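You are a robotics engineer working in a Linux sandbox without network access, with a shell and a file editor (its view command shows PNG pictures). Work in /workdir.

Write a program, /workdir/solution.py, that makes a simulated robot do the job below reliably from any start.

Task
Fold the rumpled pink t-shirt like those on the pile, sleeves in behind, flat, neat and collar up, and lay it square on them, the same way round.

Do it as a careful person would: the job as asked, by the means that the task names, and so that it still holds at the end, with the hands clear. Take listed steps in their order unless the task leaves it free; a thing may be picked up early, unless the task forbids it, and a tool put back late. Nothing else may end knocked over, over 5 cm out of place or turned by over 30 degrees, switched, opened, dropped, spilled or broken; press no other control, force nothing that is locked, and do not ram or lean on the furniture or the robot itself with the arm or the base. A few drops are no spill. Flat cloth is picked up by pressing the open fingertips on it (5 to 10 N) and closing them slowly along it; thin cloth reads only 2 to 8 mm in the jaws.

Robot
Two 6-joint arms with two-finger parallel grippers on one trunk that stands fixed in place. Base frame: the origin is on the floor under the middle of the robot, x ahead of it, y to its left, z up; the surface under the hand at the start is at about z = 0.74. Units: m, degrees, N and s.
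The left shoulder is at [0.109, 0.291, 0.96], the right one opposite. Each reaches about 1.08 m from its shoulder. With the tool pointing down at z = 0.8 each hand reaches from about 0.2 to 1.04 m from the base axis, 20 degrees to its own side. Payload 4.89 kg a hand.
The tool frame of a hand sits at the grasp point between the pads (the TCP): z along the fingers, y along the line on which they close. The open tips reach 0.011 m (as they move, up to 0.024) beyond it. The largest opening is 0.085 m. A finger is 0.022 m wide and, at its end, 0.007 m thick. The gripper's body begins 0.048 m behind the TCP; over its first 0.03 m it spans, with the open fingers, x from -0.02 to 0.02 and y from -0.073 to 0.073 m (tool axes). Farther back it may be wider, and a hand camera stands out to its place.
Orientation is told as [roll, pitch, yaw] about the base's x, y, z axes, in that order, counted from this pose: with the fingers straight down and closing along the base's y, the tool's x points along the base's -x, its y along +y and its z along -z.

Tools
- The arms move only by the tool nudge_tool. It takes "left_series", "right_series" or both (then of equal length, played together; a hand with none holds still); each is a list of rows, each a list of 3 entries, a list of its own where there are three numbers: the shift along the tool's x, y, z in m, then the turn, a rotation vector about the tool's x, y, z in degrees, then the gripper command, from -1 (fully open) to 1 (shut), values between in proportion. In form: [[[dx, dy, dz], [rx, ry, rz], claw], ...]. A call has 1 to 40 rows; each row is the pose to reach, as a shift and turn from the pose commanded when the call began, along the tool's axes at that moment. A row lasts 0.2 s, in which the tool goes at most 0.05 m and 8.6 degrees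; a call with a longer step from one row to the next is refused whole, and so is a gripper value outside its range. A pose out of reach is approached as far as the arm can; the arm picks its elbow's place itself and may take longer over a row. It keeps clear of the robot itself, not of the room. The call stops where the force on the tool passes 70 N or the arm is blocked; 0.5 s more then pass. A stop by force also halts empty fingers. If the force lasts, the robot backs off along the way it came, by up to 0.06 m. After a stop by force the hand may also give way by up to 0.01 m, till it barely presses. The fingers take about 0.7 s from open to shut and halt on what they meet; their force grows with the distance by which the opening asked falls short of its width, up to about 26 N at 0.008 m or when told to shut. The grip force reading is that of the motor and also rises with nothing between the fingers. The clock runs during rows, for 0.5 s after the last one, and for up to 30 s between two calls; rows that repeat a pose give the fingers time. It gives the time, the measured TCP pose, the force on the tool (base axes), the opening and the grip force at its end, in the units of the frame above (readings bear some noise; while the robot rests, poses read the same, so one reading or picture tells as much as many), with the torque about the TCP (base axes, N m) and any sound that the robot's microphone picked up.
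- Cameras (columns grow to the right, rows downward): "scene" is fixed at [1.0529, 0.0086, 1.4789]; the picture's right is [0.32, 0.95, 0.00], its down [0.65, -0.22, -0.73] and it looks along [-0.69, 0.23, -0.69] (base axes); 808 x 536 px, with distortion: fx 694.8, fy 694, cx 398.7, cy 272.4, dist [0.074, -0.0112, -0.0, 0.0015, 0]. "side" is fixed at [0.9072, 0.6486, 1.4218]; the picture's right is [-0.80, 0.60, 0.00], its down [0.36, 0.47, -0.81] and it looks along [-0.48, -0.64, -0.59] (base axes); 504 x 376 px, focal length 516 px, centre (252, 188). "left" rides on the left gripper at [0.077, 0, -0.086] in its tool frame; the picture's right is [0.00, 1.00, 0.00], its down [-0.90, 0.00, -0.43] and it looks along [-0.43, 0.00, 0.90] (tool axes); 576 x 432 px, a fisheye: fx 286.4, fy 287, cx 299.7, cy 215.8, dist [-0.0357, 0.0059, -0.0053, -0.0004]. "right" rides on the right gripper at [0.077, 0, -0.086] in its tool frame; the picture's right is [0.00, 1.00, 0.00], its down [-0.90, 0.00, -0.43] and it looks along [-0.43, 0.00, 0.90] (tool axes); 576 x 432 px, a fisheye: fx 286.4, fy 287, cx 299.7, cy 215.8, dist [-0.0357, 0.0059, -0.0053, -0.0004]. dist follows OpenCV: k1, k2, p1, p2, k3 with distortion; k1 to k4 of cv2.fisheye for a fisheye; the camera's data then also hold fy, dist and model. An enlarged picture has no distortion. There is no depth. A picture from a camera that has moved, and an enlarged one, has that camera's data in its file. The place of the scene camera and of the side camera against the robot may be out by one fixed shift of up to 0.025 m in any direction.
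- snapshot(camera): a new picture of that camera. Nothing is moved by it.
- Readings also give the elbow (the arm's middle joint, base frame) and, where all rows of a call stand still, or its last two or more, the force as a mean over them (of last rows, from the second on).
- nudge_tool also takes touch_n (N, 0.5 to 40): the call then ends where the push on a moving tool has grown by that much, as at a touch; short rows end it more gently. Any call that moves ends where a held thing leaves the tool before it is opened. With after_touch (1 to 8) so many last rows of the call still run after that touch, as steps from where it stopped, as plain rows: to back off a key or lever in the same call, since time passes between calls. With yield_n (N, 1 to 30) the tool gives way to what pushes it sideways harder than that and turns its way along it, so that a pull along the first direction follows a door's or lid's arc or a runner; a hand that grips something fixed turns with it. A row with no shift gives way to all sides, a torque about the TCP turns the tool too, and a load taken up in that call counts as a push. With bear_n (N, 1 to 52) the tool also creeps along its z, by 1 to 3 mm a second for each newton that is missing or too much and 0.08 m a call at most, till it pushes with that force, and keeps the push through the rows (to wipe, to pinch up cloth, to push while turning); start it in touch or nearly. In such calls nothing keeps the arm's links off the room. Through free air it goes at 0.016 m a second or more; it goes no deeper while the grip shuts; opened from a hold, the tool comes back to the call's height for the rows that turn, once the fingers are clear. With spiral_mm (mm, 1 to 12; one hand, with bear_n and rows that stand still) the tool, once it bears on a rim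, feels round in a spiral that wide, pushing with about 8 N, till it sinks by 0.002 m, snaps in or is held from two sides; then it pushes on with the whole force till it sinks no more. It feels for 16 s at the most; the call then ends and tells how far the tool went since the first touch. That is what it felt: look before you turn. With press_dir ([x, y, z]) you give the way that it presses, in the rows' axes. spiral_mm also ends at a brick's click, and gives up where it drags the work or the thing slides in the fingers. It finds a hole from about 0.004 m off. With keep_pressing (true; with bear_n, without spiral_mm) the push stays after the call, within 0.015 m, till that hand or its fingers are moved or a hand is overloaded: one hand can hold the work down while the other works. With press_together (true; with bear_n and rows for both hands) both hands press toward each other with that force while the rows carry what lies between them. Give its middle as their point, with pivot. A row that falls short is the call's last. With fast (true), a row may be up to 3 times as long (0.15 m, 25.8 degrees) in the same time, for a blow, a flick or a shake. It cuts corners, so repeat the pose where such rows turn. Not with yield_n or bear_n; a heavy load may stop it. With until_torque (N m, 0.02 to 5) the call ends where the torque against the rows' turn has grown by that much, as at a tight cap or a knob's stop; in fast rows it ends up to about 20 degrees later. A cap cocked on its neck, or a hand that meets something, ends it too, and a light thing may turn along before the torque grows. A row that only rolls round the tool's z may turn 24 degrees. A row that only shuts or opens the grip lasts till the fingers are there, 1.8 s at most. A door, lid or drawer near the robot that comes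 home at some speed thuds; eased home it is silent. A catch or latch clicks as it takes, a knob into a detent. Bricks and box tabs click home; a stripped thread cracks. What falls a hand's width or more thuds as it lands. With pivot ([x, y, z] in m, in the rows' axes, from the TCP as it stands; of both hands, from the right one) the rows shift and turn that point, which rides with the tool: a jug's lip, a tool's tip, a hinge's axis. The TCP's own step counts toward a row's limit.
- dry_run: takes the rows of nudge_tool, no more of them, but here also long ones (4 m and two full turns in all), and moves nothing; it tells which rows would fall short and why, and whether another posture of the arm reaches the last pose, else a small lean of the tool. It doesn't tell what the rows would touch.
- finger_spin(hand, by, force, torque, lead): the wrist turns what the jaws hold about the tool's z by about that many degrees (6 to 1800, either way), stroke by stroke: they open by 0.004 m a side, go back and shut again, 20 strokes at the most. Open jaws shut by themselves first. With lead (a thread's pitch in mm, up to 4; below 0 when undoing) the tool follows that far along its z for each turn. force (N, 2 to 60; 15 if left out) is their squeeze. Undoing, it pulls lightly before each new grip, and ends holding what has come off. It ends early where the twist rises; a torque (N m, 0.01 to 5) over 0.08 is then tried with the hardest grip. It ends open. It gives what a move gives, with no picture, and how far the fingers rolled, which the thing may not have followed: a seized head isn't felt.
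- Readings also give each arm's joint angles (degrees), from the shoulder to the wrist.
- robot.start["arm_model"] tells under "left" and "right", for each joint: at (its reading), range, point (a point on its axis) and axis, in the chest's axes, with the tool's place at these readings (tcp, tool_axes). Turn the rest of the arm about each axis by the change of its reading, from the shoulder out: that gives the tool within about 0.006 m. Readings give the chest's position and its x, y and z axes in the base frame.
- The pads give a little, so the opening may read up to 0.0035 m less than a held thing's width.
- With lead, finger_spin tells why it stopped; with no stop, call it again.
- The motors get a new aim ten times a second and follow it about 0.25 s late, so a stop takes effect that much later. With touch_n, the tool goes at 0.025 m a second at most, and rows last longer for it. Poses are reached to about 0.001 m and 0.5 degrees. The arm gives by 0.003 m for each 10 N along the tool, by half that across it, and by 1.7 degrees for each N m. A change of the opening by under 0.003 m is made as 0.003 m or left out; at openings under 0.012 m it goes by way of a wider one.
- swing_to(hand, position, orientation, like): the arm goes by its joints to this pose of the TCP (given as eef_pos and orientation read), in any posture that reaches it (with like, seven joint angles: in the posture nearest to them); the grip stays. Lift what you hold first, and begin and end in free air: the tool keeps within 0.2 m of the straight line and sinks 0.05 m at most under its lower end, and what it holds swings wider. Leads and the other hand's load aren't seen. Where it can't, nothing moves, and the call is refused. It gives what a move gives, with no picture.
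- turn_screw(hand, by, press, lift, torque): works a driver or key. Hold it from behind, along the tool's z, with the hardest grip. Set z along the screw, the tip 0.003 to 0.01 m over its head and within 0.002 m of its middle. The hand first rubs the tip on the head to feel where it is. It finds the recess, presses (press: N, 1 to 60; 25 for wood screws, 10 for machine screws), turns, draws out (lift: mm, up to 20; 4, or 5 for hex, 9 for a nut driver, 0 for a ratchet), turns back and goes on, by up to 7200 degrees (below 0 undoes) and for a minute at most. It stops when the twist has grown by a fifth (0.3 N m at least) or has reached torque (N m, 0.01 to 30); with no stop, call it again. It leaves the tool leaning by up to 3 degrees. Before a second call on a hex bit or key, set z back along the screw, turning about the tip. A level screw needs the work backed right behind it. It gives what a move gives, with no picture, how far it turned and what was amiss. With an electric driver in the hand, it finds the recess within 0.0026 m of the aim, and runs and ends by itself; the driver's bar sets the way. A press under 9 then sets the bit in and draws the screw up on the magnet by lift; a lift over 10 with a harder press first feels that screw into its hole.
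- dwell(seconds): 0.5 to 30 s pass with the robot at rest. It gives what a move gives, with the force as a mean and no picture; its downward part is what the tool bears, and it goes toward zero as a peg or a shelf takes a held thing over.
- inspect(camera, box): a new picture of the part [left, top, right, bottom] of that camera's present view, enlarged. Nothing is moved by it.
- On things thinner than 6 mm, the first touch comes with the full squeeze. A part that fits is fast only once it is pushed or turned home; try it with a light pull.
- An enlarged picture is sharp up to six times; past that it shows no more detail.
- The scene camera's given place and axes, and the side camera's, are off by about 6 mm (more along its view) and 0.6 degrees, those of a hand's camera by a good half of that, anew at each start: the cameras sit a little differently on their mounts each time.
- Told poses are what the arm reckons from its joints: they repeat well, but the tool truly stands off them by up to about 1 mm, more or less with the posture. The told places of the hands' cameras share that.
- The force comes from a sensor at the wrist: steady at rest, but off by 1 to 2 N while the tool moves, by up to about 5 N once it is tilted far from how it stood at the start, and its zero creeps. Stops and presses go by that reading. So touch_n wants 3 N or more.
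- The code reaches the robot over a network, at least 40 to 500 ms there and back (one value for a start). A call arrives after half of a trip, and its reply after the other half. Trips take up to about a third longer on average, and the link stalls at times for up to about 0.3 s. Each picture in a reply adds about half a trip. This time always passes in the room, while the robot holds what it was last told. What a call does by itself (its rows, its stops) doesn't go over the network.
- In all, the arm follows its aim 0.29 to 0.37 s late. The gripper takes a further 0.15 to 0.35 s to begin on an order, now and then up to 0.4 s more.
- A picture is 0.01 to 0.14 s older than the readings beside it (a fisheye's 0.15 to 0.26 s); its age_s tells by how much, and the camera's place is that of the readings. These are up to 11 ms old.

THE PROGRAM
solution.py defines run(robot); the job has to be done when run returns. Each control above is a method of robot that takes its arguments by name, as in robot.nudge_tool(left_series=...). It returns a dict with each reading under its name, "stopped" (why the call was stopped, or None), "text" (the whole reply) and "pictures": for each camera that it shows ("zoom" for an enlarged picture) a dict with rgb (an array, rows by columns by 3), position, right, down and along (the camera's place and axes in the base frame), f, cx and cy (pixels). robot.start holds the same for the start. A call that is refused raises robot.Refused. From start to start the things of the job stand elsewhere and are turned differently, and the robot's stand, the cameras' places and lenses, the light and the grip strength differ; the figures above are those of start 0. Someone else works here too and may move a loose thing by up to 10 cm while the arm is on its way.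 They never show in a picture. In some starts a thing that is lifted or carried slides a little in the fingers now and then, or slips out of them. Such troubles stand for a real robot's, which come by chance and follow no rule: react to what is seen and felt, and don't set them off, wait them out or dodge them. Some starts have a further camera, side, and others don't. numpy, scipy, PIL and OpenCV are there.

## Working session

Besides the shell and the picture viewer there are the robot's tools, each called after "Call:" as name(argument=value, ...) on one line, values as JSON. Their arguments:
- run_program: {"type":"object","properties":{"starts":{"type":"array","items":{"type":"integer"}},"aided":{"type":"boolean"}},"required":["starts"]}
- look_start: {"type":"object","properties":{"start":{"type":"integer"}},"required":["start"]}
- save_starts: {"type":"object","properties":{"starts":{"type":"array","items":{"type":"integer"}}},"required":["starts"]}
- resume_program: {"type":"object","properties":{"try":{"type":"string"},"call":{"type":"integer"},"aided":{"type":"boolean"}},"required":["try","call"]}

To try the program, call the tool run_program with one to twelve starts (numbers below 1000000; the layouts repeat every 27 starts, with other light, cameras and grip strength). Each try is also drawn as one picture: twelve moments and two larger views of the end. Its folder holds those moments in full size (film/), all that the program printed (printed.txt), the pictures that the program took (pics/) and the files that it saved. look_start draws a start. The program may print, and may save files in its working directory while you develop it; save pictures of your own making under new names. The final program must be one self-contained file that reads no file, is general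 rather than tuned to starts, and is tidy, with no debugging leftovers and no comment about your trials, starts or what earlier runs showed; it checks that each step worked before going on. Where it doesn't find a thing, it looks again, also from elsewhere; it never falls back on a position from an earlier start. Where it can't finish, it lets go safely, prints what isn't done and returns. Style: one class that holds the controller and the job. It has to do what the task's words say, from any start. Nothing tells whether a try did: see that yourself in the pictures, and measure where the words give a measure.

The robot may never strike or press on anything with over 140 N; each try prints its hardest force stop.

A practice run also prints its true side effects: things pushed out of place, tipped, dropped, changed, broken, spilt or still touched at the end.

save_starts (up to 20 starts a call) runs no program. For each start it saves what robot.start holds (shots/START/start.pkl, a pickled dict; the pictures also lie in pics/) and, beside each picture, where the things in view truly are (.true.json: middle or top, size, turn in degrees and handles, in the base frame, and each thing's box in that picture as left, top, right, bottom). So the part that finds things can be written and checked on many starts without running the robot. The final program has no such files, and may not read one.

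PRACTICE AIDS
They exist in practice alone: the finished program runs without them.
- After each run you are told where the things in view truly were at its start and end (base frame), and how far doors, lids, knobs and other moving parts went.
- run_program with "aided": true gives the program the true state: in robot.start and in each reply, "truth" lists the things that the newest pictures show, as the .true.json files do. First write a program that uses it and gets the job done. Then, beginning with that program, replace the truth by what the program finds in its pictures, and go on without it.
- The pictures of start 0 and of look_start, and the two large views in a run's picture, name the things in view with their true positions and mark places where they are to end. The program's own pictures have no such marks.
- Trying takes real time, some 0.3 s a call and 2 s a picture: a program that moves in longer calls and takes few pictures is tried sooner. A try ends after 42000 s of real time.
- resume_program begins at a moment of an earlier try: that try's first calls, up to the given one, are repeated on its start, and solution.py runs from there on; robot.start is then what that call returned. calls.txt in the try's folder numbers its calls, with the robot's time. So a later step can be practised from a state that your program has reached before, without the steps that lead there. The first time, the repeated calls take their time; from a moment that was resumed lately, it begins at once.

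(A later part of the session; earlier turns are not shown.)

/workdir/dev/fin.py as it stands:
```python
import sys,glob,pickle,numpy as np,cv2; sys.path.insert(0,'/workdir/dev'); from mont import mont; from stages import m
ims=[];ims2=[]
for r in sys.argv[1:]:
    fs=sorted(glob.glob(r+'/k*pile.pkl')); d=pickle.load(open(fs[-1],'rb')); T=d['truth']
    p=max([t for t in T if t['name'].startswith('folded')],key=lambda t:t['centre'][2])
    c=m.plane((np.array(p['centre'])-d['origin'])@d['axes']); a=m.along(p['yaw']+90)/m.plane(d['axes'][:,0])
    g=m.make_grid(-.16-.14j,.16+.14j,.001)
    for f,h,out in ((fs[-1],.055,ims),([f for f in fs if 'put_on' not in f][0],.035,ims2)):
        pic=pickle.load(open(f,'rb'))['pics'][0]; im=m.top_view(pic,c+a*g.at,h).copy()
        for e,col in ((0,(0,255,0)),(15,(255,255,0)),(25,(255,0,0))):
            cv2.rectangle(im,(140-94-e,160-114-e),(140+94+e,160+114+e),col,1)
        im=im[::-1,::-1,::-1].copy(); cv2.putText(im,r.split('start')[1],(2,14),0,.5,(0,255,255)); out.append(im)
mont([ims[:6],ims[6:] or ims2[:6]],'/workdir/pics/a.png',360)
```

```bash
cd /workdir; for n in 0 4 11 1 28 15 23 21 8 18 25 16; do echo "== $n"; grep -h "SHAPE\|packet (\|beyond\|   hands\|FAILED\|PILE\|TEXT" runs/013_start$n/log.txt | cut -c1-170; done; python3 dev/fin.py runs/013_start{4,1,28,15,23,21,8,18,25,16}
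```

```text
== 0
FAILED the arms find no clear way 
FAILED the shirt could not be spread flat 
== 4
packet (0.2197+0.3496j) axis -1.5 size 0.214 0.170 extent 0.218 0.190
   hands 2 lean 45 short 0.000
beyond 0.010 creases 12 area 0.83 (0.029-0.011j)
SHAPE laid (6 1 18) (107 98 1) (-89 75 27) (-87 -75 35) (119 -88 3) top 40
SHAPE patted (6 1 15) (107 98 2) (-92 76 22) (-87 -75 28) (119 -89 2) top 36
FAILED redo on trial 
FAILED the shirt did not trail out
packet (0.2142+0.3439j) axis 1.7 size 0.228 0.170 extent 0.230 0.179
   hands 2 lean 45 short 0.000
beyond 0.005 creases 0 area 0.89 (0.012-0.01j)
SHAPE laid (-5 0 16) (99 -83 7) (91 90 10) (-98 71 35) (-93 -86 18) top 42
== 11
packet (0.3699+0.2966j) axis -0.5 size 0.224 0.182 extent 0.227 0.190
   hands 2 lean 30 short 0.000
beyond 0.003 creases 0 area 0.96 (0.005-0.001j)
SHAPE laid (-5 -7 17) (103 -88 8) (94 87 6) (-93 76 21) (-98 -87 19) top 41
SHAPE patted (-6 -8 14) (103 -89 7) (95 85 7) (-95 77 18) (-103 -89 10) top 34
FAILED redo on trial 
FAILED the shirt could not be spread flat 
== 1
packet (0.2265+0.2504j) axis -1.0 size 0.219 0.182 extent 0.222 0.187
   hands 1 lean 45 short 0.000
beyond 0.020 creases 61 area 0.99 (0.028+0.005j)
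SHAPE laid (9 5 19) (121 -70 6) (120 82 4) (-86 75 11) (-86 -74 11) top 44
SHAPE patted (8 6 14) (116 -75 4) (117 85 4) (-90 79 9) (-89 -75 5) top 34
== 28
      TEXT left hand out of reach, approached as far as the arm can: row 7 (row 7: the arm would meet the other arm; short by 0.015 m and 1.0 degrees)
      TEXT left hand out of reach, approached as far as the arm can: row 2 (row 2: the arm would meet the other arm; short by 0.003 m and 0.0 degrees)
FAILED an arm did not get through: it fell short 
      TEXT right hand out of reach, approached as far as the arm can: row 2 (row 2: the arm would meet the other arm; short by 0.037 m and 1.0 degrees)
      TEXT right hand out of reach, approached as far as the arm can: row 2 (row 2: the arm would meet the other arm; short by 0.004 m and 0.0 degrees)
packet (0.2234+0.2566j) axis 2.3 size 0.218 0.189 extent 0.220 0.193
   hands 1 lean 45 short 0.000
beyond 0.018 creases 41 area 1.01 (0.032+0.005j)
SHAPE laid (10 -2 19) (123 -77 16) (112 74 4) (-91 77 12) (-73 -85 15) top 42
SHAPE patted (10 -2 15) (122 -85 -6) (110 77 4) (-94 78 7) (-75 -87 7) top 35
== 15
packet (0.222+0.25j) axis -0.0 size 0.218 0.180 extent 0.220 0.188
   hands 2 lean 45 short 0.029
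beyond 0.016 creases 48 area 1.02 (0.041+0.007j)
SHAPE laid (11 -4 19) (111 96 -7) (-75 80 18) (-78 -88 14) (111 -85 -1) top 44
SHAPE patted (13 -4 14) (113 98 -8) (-82 80 18) (-82 -89 4) (114 -84 -9) top 38
FAILED the shirt does not lie square on the pile 
packet (0.2209+0.2568j) axis 1.2 size 0.220 0.168 extent 0.224 0.194
   hands 2 lean 45 short 0.038
beyond 0.007 creases 57 area 1.26 (0.039-0.002j)
SHAPE laid (9 0 18) (120 -87 5) (97 101 -5) (-94 70 27) (-80 -74 32) top 43
== 23
packet (0.218+0.2471j) axis 0.0 size 0.220 0.186 extent 0.222 0.194
   hands 2 lean 45 short 0.015
beyond 0.010 creases 0 area 0.91 (0.013-0.001j)
SHAPE laid (-1 1 14) (110 -83 4) (98 102 10) (-99 82 26) (-82 -86 19) top 46
SHAPE patted (-2 1 12) (111 -83 3) (91 107 5) (-103 80 19) (-92 -87 5) top 30
== 21
packet (0.2194+0.2577j) axis 2.3 size 0.221 0.172 extent 0.223 0.187
   hands 2 lean 45 short 0.024
beyond 0.010 creases 0 area 0.93 (0.009-0.001j)
SHAPE laid (-2 1 18) (90 -93 6) (84 94 7) (-94 84 25) (-97 -71 22) top 42
SHAPE patted (-2 0 14) (93 -98 4) (86 92 7) (-98 83 19) (-104 -72 7) top 37
== 8
FAILED the arms find no clear way 
packet (0.2177+0.26j) axis 2.5 size 0.221 0.175 extent 0.225 0.190
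   hands 2 lean 45 short 0.000
beyond 0.013 creases 0 area 0.84 (0.011-0.001j)
SHAPE laid (-2 0 14) (111 -77 7) (81 107 7) (-105 72 31) (-89 -86 16) top 39
SHAPE patted (-2 0 12) (107 -85 1) (81 107 7) (-110 72 21) (-95 -87 15) top 30
== 18
packet (0.3618+0.3421j) axis 3.1 size 0.218 0.173 extent 0.221 0.182
   hands 2 lean 30 short 0.000
beyond 0.015 creases 2 area 0.94 (0.028+0.012j)
SHAPE laid (0 -1 17) (122 -71 10) (111 83 5) (-96 75 23) (-94 -73 25) top 41
SHAPE patted (0 -1 15) (125 -72 6) (113 83 4) (-96 74 22) (-101 -75 10) top 39
== 25
packet (0.3062+0.3257j) axis 3.1 size 0.219 0.184 extent 0.222 0.190
   hands 2 lean 30 short 0.000
beyond 0.008 creases 0 area 0.93 (0.02-0.004j)
SHAPE laid (0 -1 16) (113 -89 10) (105 90 2) (-91 89 18) (-85 -84 35) top 44
SHAPE patted (0 -1 13) (115 -88 10) (104 90 3) (-94 87 12) (-94 -86 11) top 33
== 16
packet (0.2367+0.2653j) axis 3.3 size 0.214 0.181 extent 0.216 0.186
   hands 2 lean 45 short 0.000
beyond 0.013 creases 0 area 0.76 (0.038+0.003j)
SHAPE laid (0 4 13) (119 -83 -17) (105 92 14) (-97 80 30) (-91 -85 32) top 42
SHAPE patted (0 4 10) (121 -82 -17) (106 91 13) (-103 81 18) (-98 -86 20) top 32
```

View /workdir/pics/a.png

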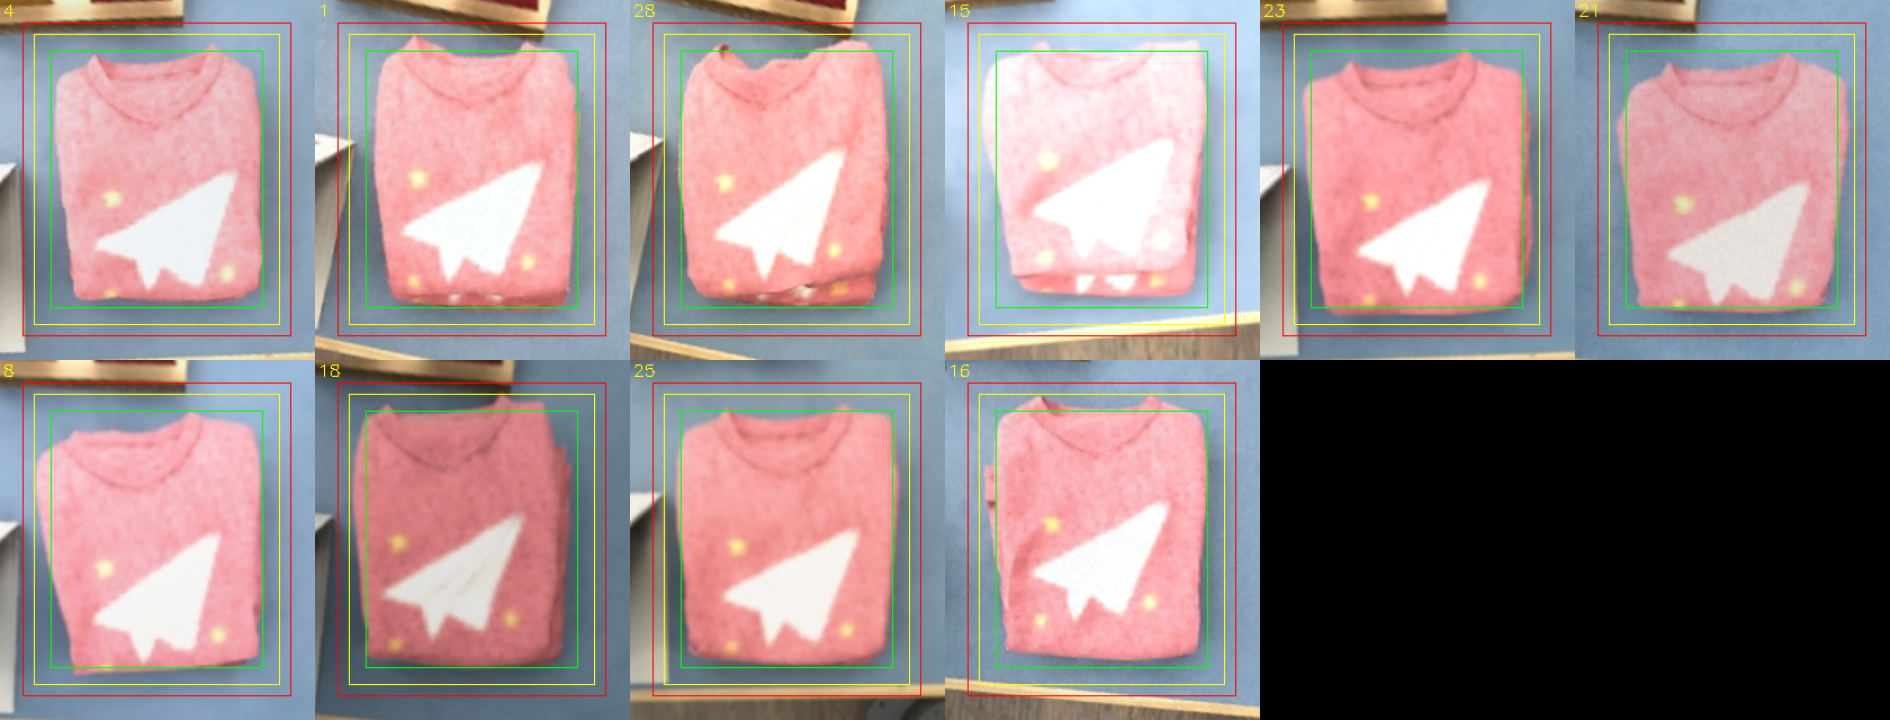

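```bash
cd /workdir; wc -l dev/m/*.py; cat dev/m/a.py
```

```text
  403 dev/m/a.py
  406 dev/m/b.py
  411 dev/m/c.py
  117 dev/m/dbg.py
   11 dev/m/x_survey.py
 1348 total
"""Spreads a rumpled t-shirt, folds it and lays it on the pile of folded ones.

The shirt is strung out from hand to hand until it is held by two corners, then lifted by its shoulders and
by its hem until it lies flat, face down, with its collar toward the robot. Both sides are folded in, the hem
is folded up to the collar, and the packet is turned over onto the pile with both hands.

Work is done in the table's frame: u runs away from the robot, v to the left, both from the near right corner.
Points and directions on the table are complex numbers u + iv. The pose of a hand is a row of seven numbers:
u and v of the middle of its fingertips, their height over the table, yaw, pitch, roll and the opening.
"""
from contextlib import suppress
from itertools import product
from types import SimpleNamespace

import cv2
import numpy as np
from scipy import linalg, ndimage
from scipy.spatial.transform import Rotation

LEFT, RIGHT = BOTH = (0, 1)
NAMES = ("left", "right")
SIDE = (1, -1)
DOWN = np.diag([-1.0, 1.0, -1.0])
CAMERA = np.array([0.077, 0.0, -0.086])
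OPEN = 0.085
REACH = 1.105
TIME_LIMIT = 900.0
TROUBLES = (RuntimeError, ValueError, IndexError)

# How far each number of a pose may give way to keep the arms in reach and clear of things.
FREE = np.array([0.05, 0.05, 0.05, 40, 25, 25])
AIMED = np.array([0.02, 0.02, 0.01, 5, 3, 5])
HELD = np.array([0.002, 0.002, 0.001, 25, 20, 20])
CARRIED = np.array([0.002, 0.002, 0.001, 10, 8, 30])
PINCH = np.array([0.0003, 0.0003, 0.0001, 18, 20, 5])
FIXED = np.array([0.0001, 0.0001, 0.00005, 0.1, 0.1, 0.1])

# Half of the shirt's pattern: across from its middle (real), up from its hem (imaginary).
HEM, ARMPIT, CUFF, TIP = 0.152 + 0j, 0.152 + 0.252j, 0.196 + 0.236j, 0.243 + 0.314j
SHOULDER, COLLAR, NECK = 0.145 + 0.380j, 0.054 + 0.428j, 0.415j
MIDDLE, PRINT = 0.22j, 0.25j
FOLDED_WIDTH, FOLDED_LENGTH = 0.186, 0.226
# The side creases taper toward the hem, which lies underneath and must not peep out.
HEM_CREASE, TOP_CREASE = 0.077 + 0j, 0.089 + 0.35j


def along(angle):
    return np.exp(1j * np.radians(angle))


def bearing(z):
    return np.degrees(np.angle(z))


def unit(z):
    return z / max(abs(z), 1e-9)


def dot(a, b):
    return np.real(a * np.conj(b))


def wrap(angle, period=360.0):
    return (angle + period / 2) % period - period / 2


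def plane(p):
    return p[..., 0] + 1j * p[..., 1]


def raised(z, height):
    return np.stack(np.broadcast_arrays(np.real(z), np.imag(z), height), -1)


def mirrored(z, side):
    return side * np.real(z) + 1j * np.imag(z)


def extreme(points, direction):
    return points[np.argmax(dot(points, direction))]


def resample(ring, count):
    ring = np.r_[ring, ring[:1]]
    run = np.r_[0, np.cumsum(abs(np.diff(ring)))]
    return np.interp(np.linspace(0, run[-1], count, endpoint=False), run, ring)


# ---- The arms

def tip_length(opening):
    """How far the fingertips stand out beyond the TCP."""
    return 0.011 + 0.057 * (np.sqrt(1 - (opening / 0.114 - 0.1045) ** 2) - 0.766)


def tool_pose(q):
    """TCP position and tool axes of poses."""
    angles = q[..., [3, 5, 4]].reshape(-1, 3) * [1, 1, -1]
    axes = (Rotation.from_euler("ZXY", angles, degrees=True).as_matrix() @ DOWN).reshape(q.shape[:-1] + (3, 3))
    p = q[..., :3] - tip_length(q[..., 6:]) * axes[..., 2]
    p[..., 2] += 0.011 * abs(axes[..., 2, 0]) + (q[..., 6] / 2 + 0.007) * abs(axes[..., 2, 1])
    return p, axes


def arm_model(side, shoulder, q):
    """Balls that fill the arm at these poses (fingers first), their radii, and the room left in its joints."""
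    def chain(a, b, count):
        return a[..., None, :] + np.linspace(0, 1, count)[:, None] * (b - a)[..., None, :]

    p, axes = tool_pose(q)
    x, y, z = np.moveaxis(axes, -1, 0)
    wrist = p - 0.242 * z
    out = plane(wrist - shoulder)
    heading = np.angle(out) + side * np.arcsin(0.134 / np.maximum(abs(out), 0.135))
    ahead, across = raised(np.exp(1j * heading), 0.0), raised(1j * np.exp(1j * heading), 0.0)
    link = np.cross(z, across)
    bend = np.linalg.norm(link, axis=-1)
    link /= bend[..., None] + 1e-9
    outer = wrist - 0.1 * link
    inner = outer + 0.134 * side * across
    span = np.linalg.norm(inner - shoulder, axis=-1, keepdims=True)
    line = (inner - shoulder) / span
    part = (span ** 2 + 0.425 ** 2 - 0.392 ** 2) / (2 * span)
    elbow = shoulder + part * line + np.sqrt(np.maximum(0.425 ** 2 - part ** 2, 1e-4)) * np.cross(line, across)
    twist = np.degrees(heading) - q[..., 3]
    twist += wrap(np.degrees(np.arctan2((y * link).sum(-1), -(x * link).sum(-1))) - twist)
    half, inward = q[..., 6:] / 2, -side * across
    tips, knuckles = p + (tip_length(2 * half) - 0.012) * z, p - 0.058 * z
    parts = [(tips - half * y, tips + half * y, 2, 0.012),
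             (p - 0.015 * z - (half + 0.012) * y, p - 0.015 * z + (half + 0.012) * y, 2, 0.016),
             (knuckles - (0.04 + half / 4) * y, knuckles + (0.04 + half / 4) * y, 2, 0.022),
             (p + 0.079 * x - 0.098 * z, p + 0.045 * x - 0.115 * z, 2, 0.024),
             (p - 0.036 * x - 0.072 * z, p - 0.036 * x - 0.1 * z, 2, 0.021),
             (p - 0.09 * z, wrist - 0.04 * z, 6, 0.042),
             (wrist - 0.05 * link, outer - 0.04 * link, 3, 0.042),
             (outer - 0.045 * inward, inner - 0.03 * inward, 4, 0.042),
             (0.87 * inner + 0.13 * elbow, 0.13 * inner + 0.87 * elbow, 7, 0.043),
             (elbow - 0.02 * inward, elbow + 0.16 * inward, 3, 0.062),
             (shoulder + 0.138 * inward, 0.15 * shoulder + 0.85 * elbow + 0.138 * inward, 6, 0.056)]
    balls = np.concatenate([chain(a, b, count) for a, b, count, _ in parts], -2)
    radii = np.concatenate([np.full(count, radius) for _, _, count, radius in parts])
    joints = [0.812 - span[..., 0], span[..., 0] - 0.16, ((inner - shoulder) * ahead).sum(-1) - 0.04,
              0.002 * (170 - abs(twist)), 0.1 * (bend - 0.35)]
    return balls, radii, joints


def least(gaps):
    """A smooth minimum over the last axis."""
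    low = gaps.min(-1)
    return low - 0.002 * np.log(np.exp(np.maximum((low[..., None] - gaps) / 0.002, -20)).sum(-1))


def gap_between(a, a_radii, b, b_radii):
    squares = (a * a).sum(-1)[..., None] + (b * b).sum(-1)[..., None, :] - 2 * a @ np.swapaxes(b, -1, -2)
    return least((np.sqrt(np.maximum(squares, 1e-9)) - b_radii).min(-1) - a_radii)


def gap_to_box(balls, radii, low, high, height):
    beyond = np.maximum(raised(low, -1.0) - balls, balls - raised(high, height))
    return least(np.linalg.norm(np.maximum(beyond, 0), axis=-1) + np.minimum(beyond.max(-1), 0) - radii)


# ---- Pictures

def make_grid(low, high, cell):
    u, v = np.mgrid[low.real:high.real:cell, low.imag:high.imag:cell]
    return SimpleNamespace(low=low, cell=cell, at=u + 1j * v)


def fill(grid, polygon):
    z = (polygon - grid.low) * 16 / grid.cell
    mask = np.zeros(grid.at.shape, "u1")
    return cv2.fillPoly(mask, [np.round(np.c_[z.imag, z.real]).astype("i4")], 1, shift=4) > 0


def lookup(grid, field, z):
    i = np.clip(((z.real - grid.low.real) / grid.cell + 0.5).astype("i4"), 0, field.shape[0] - 1)
    j = np.clip(((z.imag - grid.low.imag) / grid.cell + 0.5).astype("i4"), 0, field.shape[1] - 1)
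    return field[i, j]


def outline(grid, mask):
    ring = max(cv2.findContours(mask.astype("u1"), cv2.RETR_EXTERNAL, cv2.CHAIN_APPROX_NONE)[0], key=len)
    return grid.at[ring[:, 0, 1], ring[:, 0, 0]]


def hull(points):
    return plane(cv2.convexHull(np.c_[points.real, points.imag].astype("f4"))[:, 0].astype(float))


def outside(grid, mask):
    return (ndimage.distance_transform_edt(~mask) * grid.cell).astype("f4")


def morph(mask, operation, radius):
    disc = cv2.getStructuringElement(cv2.MORPH_ELLIPSE, (2 * radius + 1, 2 * radius + 1))
    return cv2.morphologyEx(mask.astype("u1"), operation, disc) > 0


def opened(mask, radius):
    return morph(mask, cv2.MORPH_OPEN, radius)


def grown(mask, radius):
    return morph(mask, cv2.MORPH_DILATE, radius)


def shrunk(mask, radius):
    return morph(mask, cv2.MORPH_ERODE, radius)


def solid(mask, radius):
    return ndimage.binary_fill_holes(opened(morph(mask, cv2.MORPH_CLOSE, radius), radius))


def blobs(mask, smallest):
    """The connected parts of a mask, largest first."""
    labels, _ = ndimage.label(mask)
    sizes = np.bincount(labels.ravel())[1:]
    return [labels == i + 1 for i in np.argsort(-sizes) if sizes[i] >= smallest]


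def best_shift(fixed, moved, most):
    """The shift, in cells, that lays one picture best on another."""
    score = cv2.matchTemplate(np.pad(fixed.astype("f4"), most), moved.astype("f4"), cv2.TM_CCORR)
    shifts = plane(np.moveaxis(np.indices(score.shape), 0, -1) - most)
    return shifts.flat[np.argmax(score - 2 * abs(shifts))]


def top_view(pic, points, height):
    """What the fisheye picture shows at these points of a level plane; black where it shows nothing."""
    ray = raised(points, height) - pic["position"]
    off = ray @ pic["right"] + 1j * (ray @ pic["down"])
    angle = np.arctan2(abs(off), ray @ pic["along"])
    off *= angle * np.polyval([*pic["dist"][::-1], 1.0], angle ** 2) / np.maximum(abs(off), 1e-9)
    cols = np.where(angle < 1.0, pic["cx"] + pic["f"] * off.real, -9.0)
    rows = pic["cy"] + pic["fy"] * off.imag
    return cv2.remap(pic["rgb"], cols.astype("f4"), rows.astype("f4"), cv2.INTER_LINEAR)


def colours(pic, points, height):
    """Masks of the table's blue, the shirts' pink and their print's white."""
    r, g, b = np.moveaxis(cv2.GaussianBlur(top_view(pic, points, height).astype("f4"), (0, 0), 0.7), -1, 0)
    blue = (b - r > 0.05 * b + 2) & (g > r) & (b > 60) & (r > 0.35 * b)
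    vivid = (r - g > 0.22 * r) | ((r > 200) & (r - g > 12) & (b > g - 8))
    pink = vivid & (r > 70) & (g > 0.3 * r) & (b > 0.86 * g) & (r > b)
    white = (np.minimum(np.minimum(r, g), b) > 185) & (b > g - 22) & ~blue & ~pink
    return np.array([blue, pink, white])


def read_pile(pic, guess, top):
    """The pile's outline, middle, the way its collars point, and the points of its print and its creases; or None."""
    grid = make_grid(guess - 0.28 - 0.28j, guess + 0.28 + 0.28j, 0.002)
    parts = blobs(opened(solid(colours(pic, grid.at, top - 0.014)[1], 2), 4), 6000)
    if not parts:
        return None
    mask = min(parts, key=lambda part: abs(grid.at[part].mean() - guess))
    ring = hull(grid.at[mask])
    (u, v), (a, b), angle = cv2.minAreaRect(np.c_[ring.real, ring.imag].astype("f4"))
    middle, axis = complex(u, v), along(wrap(angle + 90 * (b > a), 180))
    _, pink, white = colours(pic, grid.at, top)
    marks = grid.at[opened(white & fill(grid, ring), 2)]
    if len(marks) > 200 and dot(marks.mean() - middle, axis) > 0.02:
        axis = -axis
    plain = ~grown(opened(~pink, 1), 3)
    shade = cv2.GaussianBlur(top_view(pic, grid.at, top)[..., 1].astype("f4"), (0, 0), 1)
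    shade[~plain] = np.median(shade[plain & mask])
    dark = shade < 0.8 * cv2.morphologyEx(shade, cv2.MORPH_CLOSE, np.ones((9, 9)))
    return SimpleNamespace(ring=ring, middle=middle, axis=axis, print=marks,
                           creases=grid.at[dark & shrunk(plain, 1) & shrunk(mask, 8)])


def rim_at(view, point):
    """The point of the shirt's outline nearest to a point, and the outward direction there."""
    edge = view.ring[np.argmin(abs(view.ring - point))]
    return edge, unit(edge - view.cloth[abs(view.cloth - edge) < 0.025].mean())


def corner_at(view, point, outward):
    """The corner of the shirt's outline near a point."""
    edge, _ = rim_at(view, point)
    return rim_at(view, extreme(view.ring[abs(view.ring - edge) < 0.035], outward))


# ---- The shirt's pattern
# A lay tells how the pattern lies on the table: u, v, turn, then a normal's angle and an offset for each fold.

def whole(*half):
    return np.r_[half, mirrored(np.array(half), -1)[::-1]]


def make_pattern():
    grid = make_grid(-0.6 - 0.4j, 0.6 + 0.8j, 0.003)
    off_cloth = outside(grid, fill(grid, whole(HEM, ARMPIT, CUFF, TIP, SHOULDER, COLLAR, NECK)))
    from_armhole = abs(mirrored(grid.at, np.sign(grid.at.real)) - (ARMPIT + SHOULDER) / 2)
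    body = resample(whole(HEM, ARMPIT, SHOULDER, COLLAR, NECK), 70)
    sleeves = whole(*resample(np.array([ARMPIT, CUFF, TIP, SHOULDER]), 14)[1:-4])
    weights = np.r_[np.ones(len(body)), np.full(len(sleeves), 0.35)]
    return SimpleNamespace(grid=grid, off_cloth=off_cloth, rim=np.r_[body, sleeves],
                           weights=(weights / weights.sum()).astype("f4"),
                           off_reach=np.minimum(off_cloth, 0.008 + np.maximum(from_armhole - 0.125, 0)).astype("f4"))


PATTERN = make_pattern()


def creases(lays):
    return [(np.exp(1j * lays[:, k:k + 1]).astype("c8"), lays[:, k + 1:k + 2].astype("f4"))
            for k in range(3, lays.shape[1], 2)]


def laid(lays, points):
    """Where points of the pattern lie on the table."""
    z = (np.asarray(points) - MIDDLE).astype("c8")[None]
    for normal, offset in creases(lays):
        z = z - 2 * normal * np.maximum(dot(z, normal) - offset, 0)
    return z * np.exp(1j * lays[:, 2:3]).astype("c8") + plane(lays).astype("c8")[:, None]


def layers(lays, points):
    """The points of the pattern at points of the table, layer by layer, each with how far it is beyond a fold."""
    z = (points.astype("c8") - plane(lays).astype("c8")[:, None]) * np.exp(-1j * lays[:, 2:3]).astype("c8")
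    found = [(z, np.float32(0))]
    for normal, offset in creases(lays)[::-1]:
        unfolded = []
        for z, beyond in found:
            over = dot(z, normal) - offset
            unfolded += [(z, np.maximum(beyond, over)), (z - 2 * normal * over, np.maximum(beyond, over))]
        found = unfolded
    return [(z + np.complex64(MIDDLE), beyond) for z, beyond in found]


def fit_pattern(view, folds):
    """The misfit and the lay with so many folds that explains the shirt's outline best."""
    def misfit(lays):
        over = np.minimum(lookup(view.grid, off_shirt, laid(lays, PATTERN.rim)), 0.05)
        bare = [np.maximum(lookup(PATTERN.grid, PATTERN.off_reach, z), beyond) for z, beyond in layers(lays, rim)]
        return np.sqrt(over ** 2 @ PATTERN.weights + 2 * (np.minimum(np.min(bare, 0), 0.05) ** 2).mean(1))

    off_shirt, rim = outside(view.grid, view.mask), resample(view.ring, 90)
    rng = np.random.default_rng(folds)
    lays = rng.random(((600, 6000, 14000)[folds], 3 + 2 * folds)) * ([0, 0, 2 * np.pi] + [2 * np.pi, 0.2] * folds)
    z = laid(lays, PATTERN.rim)
    for axis, part in enumerate((np.real, np.imag)):
        lays[:, axis] = (part(rim).max() + part(rim).min() - part(z).max(1) - part(z).min(1)) / 2
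    cost = misfit(lays)
    scale = np.array([0.01, 0.01, 0.07] + [0.1, 0.012] * folds)
    for count, rounds, tries, step in ((288, 8, 10, 1.3), (48, 10, 24, 0.7), (12, 14, 40, 0.3)):
        best = np.argsort(cost)[:count]
        lays, cost = lays[best], cost[best]
        for _ in range(rounds):
            nudge = rng.normal(size=(count, tries, len(scale))) * rng.uniform(0.1, 1, (count, tries, 1))
            near = np.concatenate([lays[:, None], lays[:, None] + step * scale * nudge], 1)
            costs = misfit(near.reshape(-1, len(scale))).reshape(count, -1)
            lays, cost = near[np.arange(count), costs.argmin(1)], costs.min(1)
    return cost.min(), lays[[cost.argmin()]]


def find_handle(view, lay, side, start, end, ideal):
    """The best place to take one half of the shirt along an edge of its pattern."""
    inward = unit(1j * (end - start))
    inward *= np.sign(dot(inward, MIDDLE - start))
    found = []
    for point in np.linspace(start, end, 16):
        spot, inner, nearer = laid(lay, mirrored(point + np.array([0, 0.01 * inward, 0.01 * inward - 0.02]), side))[0]
        edge, out = corner_at(view, spot, rim_at(view, spot)[1]) if point == HEM else rim_at(view, spot)
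        foreign = 0.0
        for z, beyond in layers(lay, edge - 0.012 * out + 0.015 * np.array([0, 1, -1, 1j, -1j])):
            there = (lookup(PATTERN.grid, PATTERN.off_cloth, z) < 0.004) & (beyond < 0.004)
            foreign = max(foreign, np.max(abs(z - mirrored(point, side)) * there))
        off = abs(edge - spot) - (0.025 if point == HEM else 0.012)
        cost = abs(point.real - ideal) + 3 * max(0, off) + 3 * max(0, foreign - 0.06)
        cost += min((edge - 0.01 * out).real, (edge - 0.01 * out).imag) < 0
        found.append(SimpleNamespace(cost=cost, point=mirrored(point, side), edge=edge, out=out,
                                     inward=unit(nearer - inner)))
    return min(found, key=lambda handle: handle.cost)


def flat_frame(view, lay):
    """Origin and across direction of the pattern of a shirt that lies open, and its worst flaw (1 is tolerable)."""
    across = np.exp(1j * lay[0, 2])
    origin = plane(lay)[0] - MIDDLE * across
    ring = (view.ring - origin) / across
    top = ring[(ring.imag > 0.34) & (abs(ring.real) < 0.12)]
    if len(top) < 20:
        return origin, across, np.inf
    profile = np.array([NECK, NECK + 0.03, COLLAR, SHOULDER, TIP])
    shifts = np.arange(-0.03, 0.03, 0.001)
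    rise = top.imag - np.interp(abs(top.real - shifts[:, None]), profile.real, profile.imag)
    best = np.argmin(rise.std(1))
    neck = NECK + shifts[best] + 1j * rise[best].mean()
    hem = (extreme(ring, 1 - 1j) + extreme(ring, -1 - 1j)) / 2
    origin, across = origin + neck * across, across * unit(neck - hem) / 1j
    origin -= NECK * across
    flaws = [rise[best].std() / 0.007, abs(abs(neck - hem) - NECK.imag + 0.004) / 0.022]
    for side in SIDE:
        half = mirrored((view.ring - origin) / across, side)
        seam = half[(half.real > 0.06) & (abs(half.imag - 0.13) < 0.07)]
        sleeve = half[abs(half.imag - 0.29) < 0.07]
        flaws += [abs(seam.real - HEM.real).max(initial=0) / 0.017, abs(extreme(half, 1 - 1j) - HEM) / 0.028,
                  abs(half - SHOULDER).min() / 0.015, (0.21 - sleeve.real.max(initial=0)) / 0.03]
    note("   flaws", np.round(flaws, 2).tolist())  #dev
    return origin, across, max(flaws)
```

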